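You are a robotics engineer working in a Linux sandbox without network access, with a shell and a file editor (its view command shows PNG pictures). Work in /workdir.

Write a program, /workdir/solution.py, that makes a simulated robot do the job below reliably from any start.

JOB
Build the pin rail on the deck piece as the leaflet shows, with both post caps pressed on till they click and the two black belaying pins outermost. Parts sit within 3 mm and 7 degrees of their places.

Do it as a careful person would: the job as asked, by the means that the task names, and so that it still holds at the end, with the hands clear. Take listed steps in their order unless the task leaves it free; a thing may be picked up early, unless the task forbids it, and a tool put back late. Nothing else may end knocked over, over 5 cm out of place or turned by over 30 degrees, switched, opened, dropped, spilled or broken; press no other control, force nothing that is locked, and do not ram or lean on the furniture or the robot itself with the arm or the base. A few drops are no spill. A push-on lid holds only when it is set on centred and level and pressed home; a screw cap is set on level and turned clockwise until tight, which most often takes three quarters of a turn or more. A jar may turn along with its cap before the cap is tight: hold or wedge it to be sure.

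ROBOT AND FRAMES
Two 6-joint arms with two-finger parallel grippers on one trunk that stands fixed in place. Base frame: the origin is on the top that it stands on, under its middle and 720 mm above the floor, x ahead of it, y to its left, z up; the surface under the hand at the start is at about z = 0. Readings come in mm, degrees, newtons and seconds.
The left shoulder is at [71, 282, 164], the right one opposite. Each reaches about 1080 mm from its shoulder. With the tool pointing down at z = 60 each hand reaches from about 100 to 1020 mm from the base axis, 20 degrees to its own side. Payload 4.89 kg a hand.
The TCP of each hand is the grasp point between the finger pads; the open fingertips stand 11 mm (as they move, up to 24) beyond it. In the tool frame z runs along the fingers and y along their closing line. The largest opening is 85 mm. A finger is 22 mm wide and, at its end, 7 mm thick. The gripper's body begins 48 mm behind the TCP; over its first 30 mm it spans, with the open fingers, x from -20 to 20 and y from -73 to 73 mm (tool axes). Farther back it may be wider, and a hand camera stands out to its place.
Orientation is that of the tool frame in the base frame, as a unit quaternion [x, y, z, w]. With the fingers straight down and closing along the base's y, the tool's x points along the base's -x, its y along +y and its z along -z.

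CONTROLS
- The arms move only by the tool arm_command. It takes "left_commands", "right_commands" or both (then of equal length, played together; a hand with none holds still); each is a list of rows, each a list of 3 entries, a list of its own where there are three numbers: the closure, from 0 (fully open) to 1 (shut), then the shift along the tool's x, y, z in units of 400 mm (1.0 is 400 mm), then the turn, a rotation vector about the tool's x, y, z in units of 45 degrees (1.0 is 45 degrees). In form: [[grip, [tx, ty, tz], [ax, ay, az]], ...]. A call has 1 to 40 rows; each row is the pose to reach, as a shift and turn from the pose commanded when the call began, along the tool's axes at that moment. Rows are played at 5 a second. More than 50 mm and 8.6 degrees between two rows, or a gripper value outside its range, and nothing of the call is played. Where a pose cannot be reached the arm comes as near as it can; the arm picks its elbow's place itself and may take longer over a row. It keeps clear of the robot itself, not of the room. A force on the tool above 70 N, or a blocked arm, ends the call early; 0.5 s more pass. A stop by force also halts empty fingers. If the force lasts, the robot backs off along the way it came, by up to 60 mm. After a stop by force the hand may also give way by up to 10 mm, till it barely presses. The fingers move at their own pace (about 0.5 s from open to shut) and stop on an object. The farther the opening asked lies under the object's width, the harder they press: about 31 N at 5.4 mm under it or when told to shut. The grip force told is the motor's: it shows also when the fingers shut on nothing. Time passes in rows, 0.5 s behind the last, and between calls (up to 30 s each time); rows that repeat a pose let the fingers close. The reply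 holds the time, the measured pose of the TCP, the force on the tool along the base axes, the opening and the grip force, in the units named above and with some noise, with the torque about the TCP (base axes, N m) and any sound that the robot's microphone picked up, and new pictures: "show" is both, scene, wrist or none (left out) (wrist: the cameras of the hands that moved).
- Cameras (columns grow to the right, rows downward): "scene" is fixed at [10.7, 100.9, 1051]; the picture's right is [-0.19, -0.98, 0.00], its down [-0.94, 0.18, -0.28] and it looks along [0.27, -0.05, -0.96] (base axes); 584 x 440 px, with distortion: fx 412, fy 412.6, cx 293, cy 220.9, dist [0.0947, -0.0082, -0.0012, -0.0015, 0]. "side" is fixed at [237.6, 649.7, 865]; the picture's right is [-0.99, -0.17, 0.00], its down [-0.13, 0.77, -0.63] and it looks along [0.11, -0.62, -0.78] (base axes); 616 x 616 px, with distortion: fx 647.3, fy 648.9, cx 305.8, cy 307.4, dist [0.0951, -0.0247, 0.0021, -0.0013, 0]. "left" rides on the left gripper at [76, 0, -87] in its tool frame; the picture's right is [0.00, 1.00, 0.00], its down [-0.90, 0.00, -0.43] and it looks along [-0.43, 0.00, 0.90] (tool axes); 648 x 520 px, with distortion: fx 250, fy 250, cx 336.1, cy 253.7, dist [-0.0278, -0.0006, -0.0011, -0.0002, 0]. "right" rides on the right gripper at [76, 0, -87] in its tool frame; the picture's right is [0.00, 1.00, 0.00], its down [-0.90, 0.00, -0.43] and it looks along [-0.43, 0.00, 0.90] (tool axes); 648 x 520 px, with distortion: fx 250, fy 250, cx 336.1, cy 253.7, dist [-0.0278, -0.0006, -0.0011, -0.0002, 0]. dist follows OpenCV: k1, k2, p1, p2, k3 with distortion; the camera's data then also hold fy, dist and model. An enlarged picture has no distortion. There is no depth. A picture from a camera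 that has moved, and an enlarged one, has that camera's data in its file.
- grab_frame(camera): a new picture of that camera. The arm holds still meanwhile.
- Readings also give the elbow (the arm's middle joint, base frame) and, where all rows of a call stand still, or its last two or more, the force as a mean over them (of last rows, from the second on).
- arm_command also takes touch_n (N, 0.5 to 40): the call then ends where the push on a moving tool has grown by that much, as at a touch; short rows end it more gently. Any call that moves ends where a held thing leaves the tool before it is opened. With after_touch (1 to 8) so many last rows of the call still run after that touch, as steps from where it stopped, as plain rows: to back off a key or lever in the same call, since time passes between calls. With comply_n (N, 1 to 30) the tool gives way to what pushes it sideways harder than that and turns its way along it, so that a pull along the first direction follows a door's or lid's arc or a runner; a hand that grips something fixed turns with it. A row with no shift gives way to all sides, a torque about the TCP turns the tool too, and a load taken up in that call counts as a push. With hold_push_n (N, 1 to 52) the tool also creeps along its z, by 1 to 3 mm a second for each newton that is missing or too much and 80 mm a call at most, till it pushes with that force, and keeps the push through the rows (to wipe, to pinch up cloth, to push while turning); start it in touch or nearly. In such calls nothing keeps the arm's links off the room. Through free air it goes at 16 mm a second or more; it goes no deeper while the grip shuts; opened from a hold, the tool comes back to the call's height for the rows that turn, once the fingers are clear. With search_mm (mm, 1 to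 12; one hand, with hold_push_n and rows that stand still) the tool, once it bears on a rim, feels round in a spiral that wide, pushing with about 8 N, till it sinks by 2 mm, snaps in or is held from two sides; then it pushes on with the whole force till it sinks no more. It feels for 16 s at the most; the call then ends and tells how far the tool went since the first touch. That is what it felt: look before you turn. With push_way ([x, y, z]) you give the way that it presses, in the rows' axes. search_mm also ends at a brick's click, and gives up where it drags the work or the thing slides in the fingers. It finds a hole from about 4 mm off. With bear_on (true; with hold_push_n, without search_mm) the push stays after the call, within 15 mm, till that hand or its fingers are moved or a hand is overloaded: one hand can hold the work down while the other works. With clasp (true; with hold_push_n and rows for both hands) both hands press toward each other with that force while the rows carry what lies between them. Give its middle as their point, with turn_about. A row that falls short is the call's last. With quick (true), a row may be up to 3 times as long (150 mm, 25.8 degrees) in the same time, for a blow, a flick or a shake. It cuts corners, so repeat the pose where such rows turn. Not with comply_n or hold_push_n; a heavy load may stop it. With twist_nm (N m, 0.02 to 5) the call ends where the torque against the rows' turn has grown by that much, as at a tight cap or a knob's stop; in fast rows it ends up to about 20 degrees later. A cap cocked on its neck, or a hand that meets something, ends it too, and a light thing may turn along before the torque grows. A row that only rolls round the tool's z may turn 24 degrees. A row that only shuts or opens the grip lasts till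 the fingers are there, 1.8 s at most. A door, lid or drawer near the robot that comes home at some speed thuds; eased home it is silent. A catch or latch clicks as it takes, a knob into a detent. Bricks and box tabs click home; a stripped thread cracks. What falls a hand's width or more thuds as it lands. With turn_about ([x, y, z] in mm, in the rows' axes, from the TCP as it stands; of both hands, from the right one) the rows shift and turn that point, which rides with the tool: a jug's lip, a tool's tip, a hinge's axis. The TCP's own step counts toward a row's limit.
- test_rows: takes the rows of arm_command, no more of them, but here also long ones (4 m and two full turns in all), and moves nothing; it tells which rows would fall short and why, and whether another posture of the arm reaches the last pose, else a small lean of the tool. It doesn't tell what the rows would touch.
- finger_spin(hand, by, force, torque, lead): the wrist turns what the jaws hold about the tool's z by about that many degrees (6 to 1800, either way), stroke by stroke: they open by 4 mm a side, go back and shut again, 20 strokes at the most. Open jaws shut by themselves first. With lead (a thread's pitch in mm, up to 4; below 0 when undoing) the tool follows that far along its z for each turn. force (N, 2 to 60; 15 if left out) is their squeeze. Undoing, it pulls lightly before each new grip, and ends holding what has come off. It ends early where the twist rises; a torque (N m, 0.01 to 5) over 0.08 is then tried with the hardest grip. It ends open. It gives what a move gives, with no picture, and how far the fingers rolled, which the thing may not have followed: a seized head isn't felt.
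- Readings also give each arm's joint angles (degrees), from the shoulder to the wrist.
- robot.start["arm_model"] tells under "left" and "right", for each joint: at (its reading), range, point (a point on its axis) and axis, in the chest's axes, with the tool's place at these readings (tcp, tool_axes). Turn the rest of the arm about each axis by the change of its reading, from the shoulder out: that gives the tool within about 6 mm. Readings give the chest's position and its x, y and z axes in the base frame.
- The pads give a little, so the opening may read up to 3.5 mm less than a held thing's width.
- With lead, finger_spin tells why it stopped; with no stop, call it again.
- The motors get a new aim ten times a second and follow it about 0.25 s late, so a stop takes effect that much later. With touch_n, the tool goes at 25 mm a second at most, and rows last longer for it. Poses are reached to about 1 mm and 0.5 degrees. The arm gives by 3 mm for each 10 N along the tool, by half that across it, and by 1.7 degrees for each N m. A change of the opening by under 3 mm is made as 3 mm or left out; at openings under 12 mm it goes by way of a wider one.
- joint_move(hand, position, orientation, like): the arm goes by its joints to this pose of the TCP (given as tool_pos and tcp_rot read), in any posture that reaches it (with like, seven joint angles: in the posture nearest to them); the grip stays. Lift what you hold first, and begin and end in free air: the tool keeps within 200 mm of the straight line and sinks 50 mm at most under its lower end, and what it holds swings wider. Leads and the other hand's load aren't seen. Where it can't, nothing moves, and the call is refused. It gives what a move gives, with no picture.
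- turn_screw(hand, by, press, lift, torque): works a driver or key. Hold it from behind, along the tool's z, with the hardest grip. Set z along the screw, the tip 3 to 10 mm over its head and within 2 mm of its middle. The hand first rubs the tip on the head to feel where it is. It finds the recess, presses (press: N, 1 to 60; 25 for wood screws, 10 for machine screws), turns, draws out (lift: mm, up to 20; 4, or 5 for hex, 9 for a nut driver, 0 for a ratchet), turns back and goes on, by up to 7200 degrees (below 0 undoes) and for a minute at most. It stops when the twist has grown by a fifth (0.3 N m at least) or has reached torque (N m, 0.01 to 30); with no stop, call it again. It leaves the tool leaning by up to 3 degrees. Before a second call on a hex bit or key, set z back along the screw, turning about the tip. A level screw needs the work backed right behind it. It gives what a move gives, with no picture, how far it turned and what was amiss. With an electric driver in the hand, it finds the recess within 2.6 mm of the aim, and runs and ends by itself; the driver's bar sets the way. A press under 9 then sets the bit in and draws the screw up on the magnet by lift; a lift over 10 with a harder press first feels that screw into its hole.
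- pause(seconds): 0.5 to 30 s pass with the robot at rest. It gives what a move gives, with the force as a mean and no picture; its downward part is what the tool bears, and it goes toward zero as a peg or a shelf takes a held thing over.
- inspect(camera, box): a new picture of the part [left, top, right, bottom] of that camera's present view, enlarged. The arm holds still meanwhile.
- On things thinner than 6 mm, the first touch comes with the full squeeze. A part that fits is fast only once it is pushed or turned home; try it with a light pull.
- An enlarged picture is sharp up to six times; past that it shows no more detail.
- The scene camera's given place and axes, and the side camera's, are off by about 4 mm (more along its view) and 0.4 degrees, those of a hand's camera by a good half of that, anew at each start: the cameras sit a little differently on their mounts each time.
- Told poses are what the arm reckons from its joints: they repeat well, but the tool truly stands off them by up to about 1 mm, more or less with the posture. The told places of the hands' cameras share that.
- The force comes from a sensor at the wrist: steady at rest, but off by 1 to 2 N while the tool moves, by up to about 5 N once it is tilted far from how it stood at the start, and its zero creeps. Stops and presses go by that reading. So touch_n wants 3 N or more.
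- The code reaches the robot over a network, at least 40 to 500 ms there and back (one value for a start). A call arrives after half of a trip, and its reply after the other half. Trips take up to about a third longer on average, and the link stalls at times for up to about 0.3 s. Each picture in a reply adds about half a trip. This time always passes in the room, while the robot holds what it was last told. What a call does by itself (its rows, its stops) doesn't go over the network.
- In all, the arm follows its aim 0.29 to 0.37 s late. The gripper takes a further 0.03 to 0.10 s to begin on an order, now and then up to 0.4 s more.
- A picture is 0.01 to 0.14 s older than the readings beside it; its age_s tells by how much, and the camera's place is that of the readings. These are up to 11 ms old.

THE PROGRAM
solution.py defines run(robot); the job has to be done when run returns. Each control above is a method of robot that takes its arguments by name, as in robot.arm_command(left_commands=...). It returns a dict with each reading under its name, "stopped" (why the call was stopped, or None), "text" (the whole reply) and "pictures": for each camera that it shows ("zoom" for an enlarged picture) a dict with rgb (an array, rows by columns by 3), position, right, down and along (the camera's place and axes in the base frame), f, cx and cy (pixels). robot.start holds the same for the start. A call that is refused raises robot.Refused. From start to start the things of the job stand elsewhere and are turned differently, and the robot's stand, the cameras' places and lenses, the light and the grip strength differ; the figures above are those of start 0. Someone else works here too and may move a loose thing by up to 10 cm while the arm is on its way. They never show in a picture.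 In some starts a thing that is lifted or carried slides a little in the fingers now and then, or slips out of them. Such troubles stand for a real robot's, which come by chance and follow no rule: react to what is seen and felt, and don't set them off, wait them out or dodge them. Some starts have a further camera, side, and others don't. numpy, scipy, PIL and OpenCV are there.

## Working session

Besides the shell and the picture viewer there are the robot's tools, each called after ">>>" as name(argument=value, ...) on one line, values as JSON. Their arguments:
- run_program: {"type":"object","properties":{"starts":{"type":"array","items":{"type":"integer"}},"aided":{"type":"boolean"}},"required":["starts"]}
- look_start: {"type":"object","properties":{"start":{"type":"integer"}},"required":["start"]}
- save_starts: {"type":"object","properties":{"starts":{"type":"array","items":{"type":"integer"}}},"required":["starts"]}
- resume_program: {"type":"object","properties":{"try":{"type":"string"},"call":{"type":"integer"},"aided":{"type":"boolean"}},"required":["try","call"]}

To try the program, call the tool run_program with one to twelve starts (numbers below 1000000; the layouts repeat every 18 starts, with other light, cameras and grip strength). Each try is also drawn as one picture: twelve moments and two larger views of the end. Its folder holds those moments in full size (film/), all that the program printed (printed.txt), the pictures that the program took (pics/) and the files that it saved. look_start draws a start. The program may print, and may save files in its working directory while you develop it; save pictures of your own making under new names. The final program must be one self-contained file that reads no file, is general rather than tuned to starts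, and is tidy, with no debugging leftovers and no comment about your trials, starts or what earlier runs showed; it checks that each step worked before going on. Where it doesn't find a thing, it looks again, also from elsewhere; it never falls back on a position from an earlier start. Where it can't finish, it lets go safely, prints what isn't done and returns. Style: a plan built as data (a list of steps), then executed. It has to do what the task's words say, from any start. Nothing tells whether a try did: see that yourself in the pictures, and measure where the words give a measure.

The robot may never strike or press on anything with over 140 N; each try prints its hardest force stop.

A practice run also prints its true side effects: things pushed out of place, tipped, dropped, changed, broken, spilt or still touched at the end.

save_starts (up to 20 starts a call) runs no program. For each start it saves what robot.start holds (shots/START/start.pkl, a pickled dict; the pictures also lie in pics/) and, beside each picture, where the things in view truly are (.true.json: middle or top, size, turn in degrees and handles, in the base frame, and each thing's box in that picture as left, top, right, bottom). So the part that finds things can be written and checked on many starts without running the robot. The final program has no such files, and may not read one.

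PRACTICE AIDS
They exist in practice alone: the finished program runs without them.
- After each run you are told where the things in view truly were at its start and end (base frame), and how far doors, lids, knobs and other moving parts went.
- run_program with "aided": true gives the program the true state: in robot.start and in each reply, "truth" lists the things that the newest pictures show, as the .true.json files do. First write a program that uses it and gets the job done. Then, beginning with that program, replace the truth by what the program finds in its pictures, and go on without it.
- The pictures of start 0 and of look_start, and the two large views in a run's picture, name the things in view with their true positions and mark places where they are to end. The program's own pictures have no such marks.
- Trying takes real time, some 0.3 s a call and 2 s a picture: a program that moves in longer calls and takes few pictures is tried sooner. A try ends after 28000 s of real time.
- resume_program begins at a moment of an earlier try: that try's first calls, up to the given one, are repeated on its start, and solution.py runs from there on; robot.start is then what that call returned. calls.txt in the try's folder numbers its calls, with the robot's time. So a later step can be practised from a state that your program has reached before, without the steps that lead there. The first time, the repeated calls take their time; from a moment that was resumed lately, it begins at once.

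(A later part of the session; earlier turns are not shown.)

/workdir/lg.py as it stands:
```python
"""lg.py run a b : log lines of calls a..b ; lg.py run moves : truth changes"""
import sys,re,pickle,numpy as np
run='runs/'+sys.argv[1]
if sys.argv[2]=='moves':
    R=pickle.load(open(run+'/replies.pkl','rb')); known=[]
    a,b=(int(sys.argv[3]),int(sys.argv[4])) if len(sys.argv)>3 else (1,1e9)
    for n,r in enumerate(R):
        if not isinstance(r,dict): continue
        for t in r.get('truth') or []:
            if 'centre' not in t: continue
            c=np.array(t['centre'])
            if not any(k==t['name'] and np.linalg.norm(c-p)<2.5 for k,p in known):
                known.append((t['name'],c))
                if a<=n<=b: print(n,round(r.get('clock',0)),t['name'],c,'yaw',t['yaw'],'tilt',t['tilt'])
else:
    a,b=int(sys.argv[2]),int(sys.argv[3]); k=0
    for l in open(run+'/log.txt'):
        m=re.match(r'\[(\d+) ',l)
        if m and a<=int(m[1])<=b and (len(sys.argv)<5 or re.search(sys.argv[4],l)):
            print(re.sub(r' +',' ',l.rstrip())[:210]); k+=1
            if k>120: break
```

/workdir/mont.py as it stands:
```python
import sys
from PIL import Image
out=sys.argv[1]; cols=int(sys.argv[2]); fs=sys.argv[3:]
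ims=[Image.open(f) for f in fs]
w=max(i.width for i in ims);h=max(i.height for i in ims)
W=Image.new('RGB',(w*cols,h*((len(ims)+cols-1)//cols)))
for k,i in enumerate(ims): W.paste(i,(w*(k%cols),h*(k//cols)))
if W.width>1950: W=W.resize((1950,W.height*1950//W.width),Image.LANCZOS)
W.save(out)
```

View /workdir/tmp/m.png

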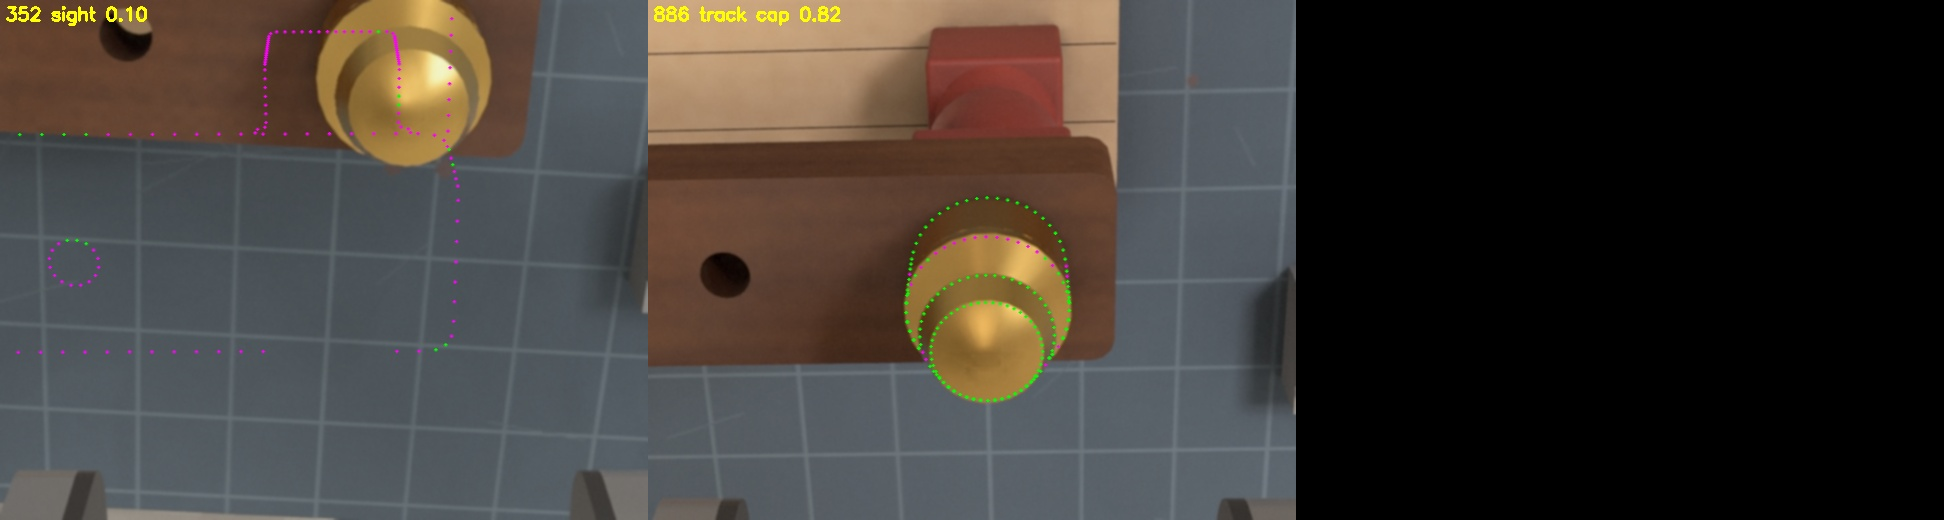

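```bash
cd /workdir && for s in 48 53 54 55 56 57 58 59 60 61 62 63; do echo "$s: inj $(grep -h INJECT runs/025_start$s/log.txt | sed 's/.*INJECT //; s/ \[.*//' | tr '\n' ',') | slips $(grep -h -o 'the [a-z ]* slipped' runs/025_start$s/log.txt | tr '\n' ',' | sed 's/the //g; s/ slipped//g')"; done; echo; grep -h "locate wooden" runs/025_start58/log.txt | cut -c1-200 | head -4; grep calibrated runs/025_start58/log.txt | cut -c1-200; echo; python3 lg.py 025_start48 28 125 | cut -c1-190 | grep -v -E "blobs|locate" | head -60
```

```text
48: inj deck,deck, | slips rail,
53: inj post,black pin,wooden pin, | slips post,black pin,wooden pin,
54: inj post,rail,cap, | slips post,rail,cap,
55: inj deck,deck, | slips 
56: inj deck, | slips cap,
57: inj deck,deck, | slips 
58: inj wooden pin,wooden pin,black pin, | slips wooden pin,wooden pin,black pin,
59: inj cap,black pin,wooden pin, | slips cap,black pin,wooden pin,
60: inj rail,cap,wooden pin, | slips rail,cap,wooden pin,
61: inj deck,deck, | slips cap,
62: inj deck,deck, | slips 
63: inj deck,deck, | slips 

[265 446s] locate wooden pin [ 515. -106.   20.] 1.1s [ 510.5 -104.     6. ] [501.4 -74.8   5.2] z[ 0.3  -0.95  0.03] x[ 0.   -0.03 -1.  ] q 0.93 fill 0.98 err [0.5 0.  0. ]
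[299 511s] locate wooden pin [465. -87.  20.] 1.0s [464.2 -81.2  14.9] [443.9 -61.5  26.5] z[ 0.67 -0.64 -0.38] x[-0.19  0.34 -0.92] q 0.95 fill 0.98 err [ 0.2 -0.2 -0.1]
[330 587s] locate wooden pin [410. -59.  20.] 1.2s [418.6 -54.   14.9] [417.6 -23.5  14.1] z[ 0.03 -1.    0.03] x[-0.03 -0.03 -1.  ] q 0.98 fill 0.97 err [-0.4  0.  -0.1]
[451 858s] locate wooden pin [ 508. -108.   20.] 1.0s [ 510.8 -104.1    5.7] [501.7 -75.    4.9] z[ 0.3  -0.96  0.02] x[ 0.02 -0.02 -1.  ] q 0.98 fill 0.98 err [ 0.8 -0.1 -0.3]
[9 11s] calibrated right 0.93 [ 2.45 -0.02  0.13] [ 0.3   0.03 -0.36] deck [330.44  -0.48  35.  ] [ 0.01  0.06 -0.16] leaflet [612.49 -15.04] [124.37  92.4   64.6 ]
[17 23s] calibrated left 0.91 [-0.8   1.72 -6.36] [ 0.15 -0.04 -0.1 ] deck [329.68   0.39  35.  ] [ 0.01  0.06 -0.08] leaflet [611.76 -13.74] [147.7  113.97  80.11]

[29 46s] cmd left 23 [541.2, 469.5, 369.8] F [-0.1, -0.2, 0.0] gap 85.2
[32 50s] cmd right 15 [263.1, -190.2, 298.0] F [-0.1, 0.2, -0.1] gap 85.2
[32 50s] face right 0.3s [ 281. -189. 9.] from [ 176. -190. 374.] lean 8
[36 54s] cmd right 14 [274.2, 51.4, 296.3] F [0.0, 0.1, -0.3] gap 85.2
[36 54s] face right 0.2s [281. 91. 9.] from [190. 39. 375.] lean 10
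[37 54s] holders ['black pin', 'black pin', 'wooden pin', 'wooden pin', 'wooden pin', 'wooden pin', 'post', 'post']
[40 59s] cmd right 10 [146.3, -29.1, 279.7] F [0.2, 0.5, -0.5] gap 85.2
[40 59s] face right 0.2s [155. -28. 20.] from [ 59. -29. 356.] lean 8
[44 66s] cmd right 26 [239.9, 12.0, 258.7] F [-1.0, -0.4, 0.1] gap 85.2
[45 68s] cmd right 5 [250.5, 15.3, 258.0] F [-0.3, -0.5, 0.8] gap 85.2
[45 68s] face right 0.3s [155. -28. 20.] from [341. -28. 316.] lean 27
[48 81s] cmd right 26 [535.2, -306.2, 365.2] F [0.1, 0.2, -0.4] gap 85.2
[49 83s] cmd right 4 [540.1, -325.4, 369.8] F [0.2, 0.3, 0.0] gap 85.2
[52 88s] cmd left 21 [184.4, 203.4, 195.5] F [-0.2, 0.0, 0.0] gap 85.2
[52 88s] face left 0.5s [168. 204. 20.] from [ 97. 203. 271.] lean 8
[56 94s] cmd left 22 [169.0, 47.8, 161.4] F [0.2, -0.2, 0.8] gap 85.2
[56 94s] face left 0.3s [168. 204. 20.] from [169. -59. 204.] lean 27
[60 103s] cmd left 26 [188.4, 194.3, 200.9] F [-0.1, -0.5, -0.2] gap 85.2
[61 104s] cmd left 5 [189.1, 200.0, 193.8] F [0.4, -0.3, 0.1] gap 85.2
[61 104s] face left 0.3s [168. 204. 20.] from [132. 266. 269.] lean 9
[65 111s] cmd left 23 [31.1, 131.1, 160.8] F [-0.9, 1.4, -0.3] gap 85.2
[65 111s] face left 0.4s [168. 204. 20.] from [-59. 73. 203.] lean 28
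[69 111s] test left hand would fall short: row 2, 3, 4, 5, 6, 7 (row 2: the arm would meet the robot's body; short by 42.0 mm and 6.0 degrees; another posture of the arm reaches the las
[70 111s] test left hand would fall short: row 2, 3, 4, 5, 6, 7 (row 2: the arm would meet the robot's body; short by 57.0 mm and 10.0 degrees; another posture of the arm reaches the la
[71 111s] test left hand would fall short: row 2, 3, 4, 5, 6, 7, 8, 9 (row 2: the arm would meet the robot's body; short by 16.0 mm and 7.0 degrees; another posture of the arm reaches t
[72 111s] test left hand would fall short: row 3, 4, 5, 6, 7, 8, 9, 10, 11, 12, 13 (row 3: the arm would meet the robot's body; short by 29.0 mm and 19.0 degrees; another posture of the
[76 111s] test left hand would fall short: row 2, 3, 4, 5, 6, 7 (row 2: the arm would meet the robot's body; short by 42.0 mm and 6.0 degrees; another posture of the arm reaches the las
[77 111s] test left hand would fall short: row 2, 3, 4, 5, 6, 7 (row 2: the arm would meet the robot's body; short by 57.0 mm and 10.0 degrees; another posture of the arm reaches the la
[78 111s] test left hand would fall short: row 2, 3, 4, 5, 6, 7, 8, 9 (row 2: the arm would meet the robot's body; short by 16.0 mm and 7.0 degrees; another posture of the arm reaches t
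[79 111s] test left hand would fall short: row 3, 4, 5, 6, 7, 8, 9, 10, 11, 12, 13 (row 3: the arm would meet the robot's body; short by 29.0 mm and 19.0 degrees; another posture of the
[81 111s] test left hand would fall short: row 2, 3, 4, 5, 6, 7 (row 2: the arm would meet the robot's body; short by 42.0 mm and 6.0 degrees; another posture of the arm reaches the las
[82 111s] test left hand would fall short: row 2, 3, 4, 5, 6, 7 (row 2: the arm would meet the robot's body; short by 57.0 mm and 10.0 degrees; another posture of the arm reaches the la
[83 111s] test left hand would fall short: row 2, 3, 4, 5, 6, 7, 8, 9 (row 2: the arm would meet the robot's body; short by 16.0 mm and 7.0 degrees; another posture of the arm reaches t
[84 111s] test left hand would fall short: row 3, 4, 5, 6, 7, 8, 9, 10, 11, 12, 13 (row 3: the arm would meet the robot's body; short by 29.0 mm and 19.0 degrees; another posture of the
[84 111s] >>> Trouble with 'set the right post': the left hand finds no free way
[84 111s] >>> INJECT deck [-38. 22. 0. 0. 0. 8.] set the right post
[87 111s] test left hand would fall short: row 2, 3, 4, 5, 6 (row 2: the arm would meet the robot's body; short by 63.0 mm and 9.0 degrees; another posture of the arm reaches the last p
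[88 111s] test left hand would fall short: row 2, 3, 4, 5, 6, 7, 8, 9 (row 2: the arm would meet the robot's body; short by 9.0 mm and 4.0 degrees; another posture of the arm reaches th
[89 111s] test left hand would fall short: row 2, 3, 4, 5, 6 (row 2: the arm would meet the robot's body; short by 78.0 mm and 17.0 degrees; another posture of the arm reaches the last
[90 111s] test left hand would fall short: row 3, 4, 5, 6 (row 3: the arm would meet the robot's body; short by 21.0 mm and 14.0 degrees; another posture of the arm reaches the last pos
[94 111s] test left hand would fall short: row 2, 3, 4, 5, 6 (row 2: the arm would meet the robot's body; short by 63.0 mm and 9.0 degrees; another posture of the arm reaches the last p
[95 111s] test left hand would fall short: row 2, 3, 4, 5, 6, 7, 8, 9 (row 2: the arm would meet the robot's body; short by 9.0 mm and 4.0 degrees; another posture of the arm reaches th
[96 111s] test left hand would fall short: row 2, 3, 4, 5, 6 (row 2: the arm would meet the robot's body; short by 78.0 mm and 17.0 degrees; another posture of the arm reaches the last
[97 111s] test left hand would fall short: row 3, 4, 5, 6 (row 3: the arm would meet the robot's body; short by 21.0 mm and 14.0 degrees; another posture of the arm reaches the last pos
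[99 111s] test left hand would fall short: row 2, 3, 4, 5, 6 (row 2: the arm would meet the robot's body; short by 63.0 mm and 9.0 degrees; another posture of the arm reaches the last p
[100 111s] test left hand would fall short: row 2, 3, 4, 5, 6, 7, 8, 9 (row 2: the arm would meet the robot's body; short by 9.0 mm and 4.0 degrees; another posture of the arm reaches th
[101 111s] test left hand would fall short: row 2, 3, 4, 5, 6 (row 2: the arm would meet the robot's body; short by 78.0 mm and 17.0 degrees; another posture of the arm reaches the last
[102 111s] test left hand would fall short: row 3, 4, 5, 6 (row 3: the arm would meet the robot's body; short by 21.0 mm and 14.0 degrees; another posture of the arm reaches the last pos
[102 111s] >>> Trouble with 'set the right post': the left hand finds no free way
[103 111s] test left hand would fall short: row 2, 3, 4, 5 (row 2: the arm would meet the robot's body; short by 31.0 mm and 6.0 degrees; another posture of the arm reaches the last pose
[104 111s] test left hand would fall short: row 2, 3, 4, 5 (row 2: the arm would meet the robot's body; short by 50.0 mm and 8.0 degrees; another posture of the arm reaches the last pose
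[106 111s] test left hand would fall short: row 2, 3, 4, 5 (row 2: the arm would meet the robot's body; short by 59.0 mm and 6.0 degrees; another posture of the arm reaches the last pose
[108 111s] test left hand would fall short: row 2, 3, 4, 5 (row 2: the arm would meet the robot's body; short by 44.0 mm and 4.0 degrees; another posture of the arm reaches the last pose
[110 111s] test left hand would fall short: row 2, 3, 4, 5 (row 2: the arm would meet the robot's body; short by 70.0 mm and 8.0 degrees; another posture of the arm reaches the last pose
[111 111s] test left hand would fall short: row 2, 3, 4, 5, 6 (row 2: the arm would meet the robot's body; short by 10.0 mm and 3.0 degrees; another posture of the arm reaches the last p
[112 111s] test left hand would fall short: row 2, 3, 4, 5 (row 2: the arm would meet the robot's body; short by 63.0 mm and 13.0 degrees; another posture of the arm reaches the last pos
[114 111s] >>> Trouble with 'set the right post': the left hand finds no free way
[115 111s] test left hand would fall short: row 2, 3, 4, 5 (row 2: the arm would meet the robot's body; short by 31.0 mm and 6.0 degrees; another posture of the arm reaches the last pose
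[116 111s] test left hand would fall short: row 2, 3, 4, 5 (row 2: the arm would meet the robot's body; short by 50.0 mm and 8.0 degrees; another posture of the arm reaches the last pose
[118 111s] test left hand would fall short: row 2, 3, 4, 5 (row 2: the arm would meet the robot's body; short by 59.0 mm and 6.0 degrees; another posture of the arm reaches the last pose
```

```bash
cd /workdir; n=$(grep "did not arrive" runs/025_start53/log.txt | sed 's/\[\([0-9]*\) .*/\1/'); python3 lg.py 025_start53 $((n-6)) $((n+4)) | cut -c1-330 | head -16; echo; grep ">>>" runs/025_start55/log.txt | grep -v fixtures | cut -c1-120 | head -8; echo; grep -E ">>>|MOVE|locate black" runs/025_start57/log.txt | sed 's/  */ /g' | awk '/press the left/{f=1} f' | cut -c1-235 | head -42
```

```text
[417 770s] cmd left 25 [183.1, -135.1, 112.6] F [-0.2, -0.5, -1.1] gap 11.6
[417 770s] hover 1.3s [ 183.1 -135.1 112.6] z[-0.62 0.35 -0.7 ] x[-0.61 0.36 0.71] lean 45
[418 770s] held wooden pin 0.6s q 1.00 fill 0.97 [ 166.2 -125.6 81.3] err [ 1.2 -0.6 0.3] inhand [-29.48 -0.25 57.4 ] [ 40.58 0.26 -40.45]
[418 770s] sight q 1.00 [ 0.91 -0.62 -0.01] [ 0.03 -0.03 0.05]
[418 770s] rim q 1.00 [ 0. -0. 0.] [ 0. -0. 0.]
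[419 770s] test right hand would fall short: row 3, 4, 5, 6, 7, 8, 9 (row 3: the arm would meet the other arm; short by 29.0 mm and 8.0 degrees; no clear posture reaches the last pose fr
[422 780s] cmd right 26 [110.0, -209.4, 322.1] F [0.7, 0.2, -1.2] gap 85.2
[423 782s] cmd right 7 [99.7, -205.7, 250.5] F [-0.4, 0.4, -1.2] gap 85.2 stopped in row 7 (right hand): the arm was blocked (arm near the robot
[423 782s] >>> Trouble with 'set a wooden pin in hole 2': the right arm did not arrive (stopped in row 7 (right hand): the arm was blocked (arm near the robot's body); the commanded pose is now the measured one
[424 784s] cmd left 3 [183.1, -135.1, 112.7] F [-0.2, -0.6, -0.8] gap 11.6
[426 790s] cmd right 26 [427.9, -306.6, 387.6] F [0.5, -0.6, -0.4] gap 85.2
[427 792s] cmd right 6 [484.4, -324.6, 369.8] F [0.4, -0.2, 0.1] gap 85.2

[88 150s] >>> Done: set the right post
[109 184s] >>> Done: set the left post
[109 184s] >>> INJECT deck [ 26. -13.   0.   0.   0.  -7.] lay the rail
[208 352s] >>> Trouble with 'lay the rail': the rail does not go into its seat
[343 581s] >>> Trouble with 'lay the rail': the rail does not go into its seat
[391 674s] >>> Done: lay the rail
[413 711s] >>> Done: set the right cap
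[435 744s] >>> Done: set the left cap

[212 324s] >>> Done: press the left cap
[212 324s] >>> INJECT deck [ 7. -40. 0. 0. 0. -9.] set a black pin in hole 1
[214 324s] MOVE black pin 1.3s SEAT left tool [ 164.9 -174.9 72.3] z[-0. 0. -1.] x[-1. -0. 0.] grip [-0. 0. 63.3] z[ 0. 0. -1.] x[-1. 0. -0.] 12 32 back [ 0. -0. 1.]
[279 445s] >>> Trouble with 'set a black pin in hole 1': the hand has no room for the black pin as it is held
[298 479s] locate black pin [159. -69. 20.] 1.6s [157.1 -66. 13.9] [141.9 -39.6 13.1] z[ 0.5 -0.87 0.02] x[ 0.02 -0.02 -1. ] q 0.94 fill 0.89 err [ 0.1 -0. -1.1]
[300 479s] MOVE black pin 9.1s Place [319.7 -24.5 15. ] z[ 0. -1. 0.] x[-0. -0. -1.] left tool [145. -45.3 34.9] z[ 0.02 -0.02 -1. ] x[-0.5 0.87 -0.02] grip [-20.8 0. 7. ] z[1. 0. 0.] x[ 0. 0. -1.] 12 32 back [-0. -0. 1.]
[328 542s] locate black pin [316. -57. 20.] 1.4s [317.6 -55.2 14. ] [317.6 -24.7 13.2] z[ 0. -1. 0.02] x[ 0.01 -0.02 -1. ] q 0.95 fill 0.91 err [ 0.6 -0.2 -1. ]
[334 550s] MOVE black pin 10.3s Place [298.1 76.6 15. ] z[ 0.71 -0.71 -0. ] x[-0. -0. -1.] left tool [317.3 -78.2 35.9] z[ 0.01 -0.02 -1. ] x[-0. 1. -0.02] grip [-20.8 0. 54. ] z[1. 0. 0.] x[ 0. 0. -1.] 12 32 back [-0.01 -0. 1. ]
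[360 609s] locate black pin [321. 52. 20.] 1.2s [320.5 54.7 13.4] [299.2 76.4 12.6] z[ 0.7 -0.71 0.03] x[ 0.01 -0.02 -1. ] q 0.96 fill 0.93 err [ 0.5 -0.3 -0.6]
[366 616s] MOVE black pin 10.9s Place [298.1 76.6 15. ] z[ 0.71 -0.71 -0. ] x[-0. -0. -1.] left tool [336.7 38.4 36.1] z[ 0.01 -0.02 -1. ] x[-0.7 0.71 -0.03] grip [-20.8 0. 54. ] z[1. 0. 0.] x[ 0. 0. -1.] 12 32 back [0. 0. 1.]
[393 678s] locate black pin [329. 48. 20.] 1.4s [319.9 55.1 13.2] [298.3 76.6 12.6] z[ 0.71 -0.71 0.02] x[ 0.03 0. -1. ] q 0.94 fill 0.84 err [-0.1 0.1 -0.8]
[399 686s] MOVE black pin 10.7s Place [298.1 76.6 15. ] z[ 0.71 -0.71 -0. ] x[-0. -0. -1.] left tool [310.9 63.3 35.3] z[ 0.03 0. -1. ] x[-0.71 0.71 -0.02] grip [-20.8 0. 18.8] z[1. 0. 0.] x[ 0. 0. -1.] 12 32 back [-0.02 -0.02 1. ]
[412 721s] >>> Trouble with 'set a black pin in hole 1': the black pin does not come to lie handily
[412 721s] >>> INJECT deck [-44. -4. 0. 0. 0. -1.] set a black pin in hole 1
[436 771s] locate black pin [329. 41. 20.] 3.3s None
[467 824s] locate black pin [ 124. -334. 20.] 3.4s None
[484 856s] locate black pin [320. 56. 20.] 1.2s [320.6 53.6 13.7] [298.9 75. 13. ] z[ 0.71 -0.7 0.02] x[ 0.04 0.01 -1. ] q 0.97 fill 0.86 err [ 0.6 -0.4 -0.3]
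[490 863s] MOVE black pin 8.1s Place [341.3 33.4 15. ] z[-0.71 0.71 0. ] x[-0. -0. -1.] right tool [336.5 37. 36. ] z[ 0.04 0.01 -1. ] x[ 0.71 -0.7 0.02] grip [-20.8 0. 54. ] z[ 1. -0. -0.] x[ 0. -0. 1.] 12 32 back [-0.02 -0.02 1. ]
[537 961s] locate black pin [ 165. -161. 20.] 1.2s None
[546 976s] locate black pin [315. 58. 20.] 1.3s [321.2 54.5 13.2] [342.7 32.9 12.5] z[-0.71 0.71 0.02] x[-0.05 -0.01 -1. ] q 0.83 fill 0.69 err [ 0.2 -0.5 -0.8]
[552 984s] MOVE black pin 8.2s Place [298.2 -76.6 15. ] z[ 0.71 0.71 -0. ] x[-0. -0. -1.] left tool [305.5 71.4 36. ] z[-0.05 -0.01 -1. ] x[ 0.71 -0.71 -0.02] grip [-20.8 0. 54. ] z[1. 0. 0.] x[ 0. 0. -1.] 12 32 back [0.03 0.03 1. ]
[584 1057s] locate black pin [324. -56. 20.] 3.3s None
[608 1105s] locate black pin [323. -57. 20.] 1.3s [319.8 -54.7 13.7] [297.9 -76. 13. ] z[0.72 0.7 0.02] x[-0.01 0.04 -1. ] q 0.85 fill 0.89 err [-0.2 0.3 -0.3]
[612 1105s] MOVE black pin 6.9s Place [298.2 -21.6 15. ] z[ 0.71 0.71 -0. ] x[-0. -0. -1.] right tool [336.9 -39.3 36. ] z[-0.01 0.04 -1. ] x[-0.72 -0.7 -0.02] grip [-20.8 0. 54. ] z[1. 0. 0.] x[ 0. 0. -1.] 12 32 back [ 0.03 -0.03 1. ]
[660 1205s] locate black pin [322. 3. 20.] 1.0s None
[668 1217s] locate black pin [291. 178. 20.] 0.9s None
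[691 1261s] locate black pin [321. -3. 20.] 1.2s [321.6 0. 13.3] [300.2 -21.7 12.6] z[0.7 0.71 0.02] x[-0.01 0.04 -1. ] q 0.86 fill 0.80 err [ 0.6 0. -0.7]
[698 1270s] MOVE black pin 7.7s Place [298.2 -76.6 15. ] z[ 0.71 0.71 -0. ] x[-0. -0. -1.] left tool [338.2 15.9 35.9] z[-0.01 0.04 -1. ] x[-0.7 -0.71 -0.02] grip [-20.8 0. 54. ] z[1. 0. 0.] x[ 0. 0. -1.] 12 32 back [ 0.02 -0.02 1. ]
[712 1305s] >>> Trouble with 'set a black pin in hole 1': the black pin does not come to lie handily
[736 1345s] locate black pin [320. -56. 20.] 1.0s [320.4 -55.2 13.5] [298.9 -76.8 12.9] z[0.71 0.71 0.02] x[-0.02 0.04 -1. ] q 0.88 fill 0.90 err [ 0.4 -0.2 -0.5]
[744 1361s] MOVE black pin 10.9s Place [341.3 -76.6 15. ] z[-0.71 0.71 0. ] x[-0. -0. -1.] left tool [337.4 -39.4 36. ] z[-0.02 0.04 -1. ] x[0.71 0.71 0.02] grip [-20.8 0. 54. ] z[ 1. -0. -0.] x[ 0. -0. 1.] 12 32 back [ 0.03 -0.03 1. ]
[775 1424s] locate black pin [309. -53. 20.] 2.7s None
[797 1470s] locate black pin [330. -49. 20.] 2.9s None
[816 1505s] locate black pin [319. -55. 20.] 1.3s [320.1 -55.6 13. ] [341.6 -77.2 12.3] z[-0.71 0.71 0.02] x[-0.01 0.02 -1. ] q 0.93 fill 0.92 err [ 0.1 -0.6 -1. ]
[822 1512s] MOVE black pin 8.2s Place [341.3 -76.6 15. ] z[-0.71 0.71 0. ] x[-0. -0. -1.] left tool [303.6 -39.4 36.1] z[-0.01 0.02 -1. ] x[-0.71 0.71 0.02] grip [-20.8 0. 54. ] z[ 1. -0. -0.] x[ 0. -0. 1.] 12 32 back [-0.01 -0.01 1. ]
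[851 1574s] locate black pin [322. -44. 20.] 1.1s [319.6 -56.1 13.8] [341.2 -77.6 13. ] z[-0.71 0.71 0.03] x[-0.04 -0. -1. ] q 0.92 fill 0.83 err [-0.4 -1.1 -0.2]
[861 1591s] MOVE black pin 11.8s Place [341.3 -33.4 15. ] z[-0.71 -0.71 0. ] x[-0. -0. -1.] left tool [328.7 -64.3 35.1] z[-0.04 -0. -1. ] x[-0.71 0.71 0.03] grip [-20.8 0. 18.8] z[ 1. -0. -0.] x[ 0. -0. 1.] 12 32 back [0.02 0.02 1. ]
[891 1651s] locate black pin [320. -61. 20.] 1.2s [319.3 -55.1 13.9] [340.9 -33.5 13.2] z[-0.71 -0.71 0.02] x[ 0.01 -0.05 -1. ] q 0.88 fill 0.82 err [ 0.3 -0.1 -0.1]
[895 1651s] MOVE black pin 8.4s Place [341.3 33.4 15. ] z[-0.71 0.71 0. ] x[-0. -0. -1.] right tool [302.5 -70.8 36.1] z[ 0.01 -0.05 -1. ] x[-0.71 -0.71 0.02] grip [-20.8 0. 54. ] z[ 1. -0. -0.] x[ 0. -0. 1.] 12 32 back [-0.03 0.03 1. 
[910 1696s] >>> Trouble with 'set a black pin in hole 1': the black pin does not come to lie handily
[932 1745s] locate black pin [321. 59. 20.] 1.1s [320.8 54.9 13.2] [342.3 33.3 12.5] z[-0.71 0.71 0.02] x[-0.02 0.01 -1. ] q 0.90 fill 0.81 err [ 0.8 -0.1 -0.8]
[934 1745s] MOVE black pin 11.7s Place [319.7 -85.5 15. ] z[-0. 1. -0.] x[-0. -0. -1.] left tool [313. 63. 35.6] z[-0.02 0.01 -1. ] x[-0.71 0.71 0.02] grip [-20.8 0. 42.3] z[ 1. -0. -0.] x[ 0. -0. 1.] 12 32 back [0.01 0.01 1. ]
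```

```bash
cd /workdir && grep -E "MOVE" runs/025_start57/log.txt | sed 's/  */ /g' | grep -A2 "^\[934" | cut -c1-235; python3 lg.py 025_start57 328 366 test | cut -c1-200 | head -8; ls runs/025_start57/o*_locate.jpg | awk -F_ '$3>430 && $3<800 {printf "%s ", $3}'; python3 mont.py tmp/m.png 4 $(ls runs/025_start57/o*_locate.jpg | awk -F_ '($3>425 && $3<=436)||($3>575 && $3<=584)||($3>650 && $3<=660)||($3>765 && $3<=775)')
```

```text
[934 1745s] MOVE black pin 11.7s Place [319.7 -85.5 15. ] z[-0. 1. -0.] x[-0. -0. -1.] left tool [313. 63. 35.6] z[-0.02 0.01 -1. ] x[-0.71 0.71 0.02] grip [-20.8 0. 42.3] z[ 1. -0. -0.] x[ 0. -0. 1.] 12 32 back [0.01 0.01 1. ]
[966 1821s] MOVE black pin 1.8s Seat [ 164.8 -175. 9. ] z[0. 0. 1.] x[ 1. 0. -0.] right tool [320.2 -25.1 35.2] z[-0.01 -0.69 -0.72] x[-0.01 0.72 -0.69] grip [-20. 0. 61.4] z[ 0.71 -0. -0.71] x[ 0.71 -0. 0.71] 12 32 back [0.02 0. 1. ]
[1001 1891s] MOVE black pin 7.8s SEAT left tool [ 164.8 -175. 72.3] z[-0. -0. -1.] x[-0. 1. -0.] grip [ 0. 0. 63.3] z[-0. -0. -1.] x[ 0. 1. -0.] 12 32 back [0. 0. 1.]
[332 550s] test right hand would fall short: row 6, 7, 8 (row 6: the arm would meet the robot's body; short by 4.0 mm and 1.0 degrees; no clear posture reaches the last pose from here; i
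[364 616s] test right hand would fall short: row 6, 7, 8 (row 6: the arm would meet the robot's body; short by 4.0 mm and 1.0 degrees; no clear posture reaches the last pose from here; i
431 436 460 467 480 484 533 537 541 546 579 584 603 608 653 660 664 668 687 691 729 736 770 775 792 797 
```

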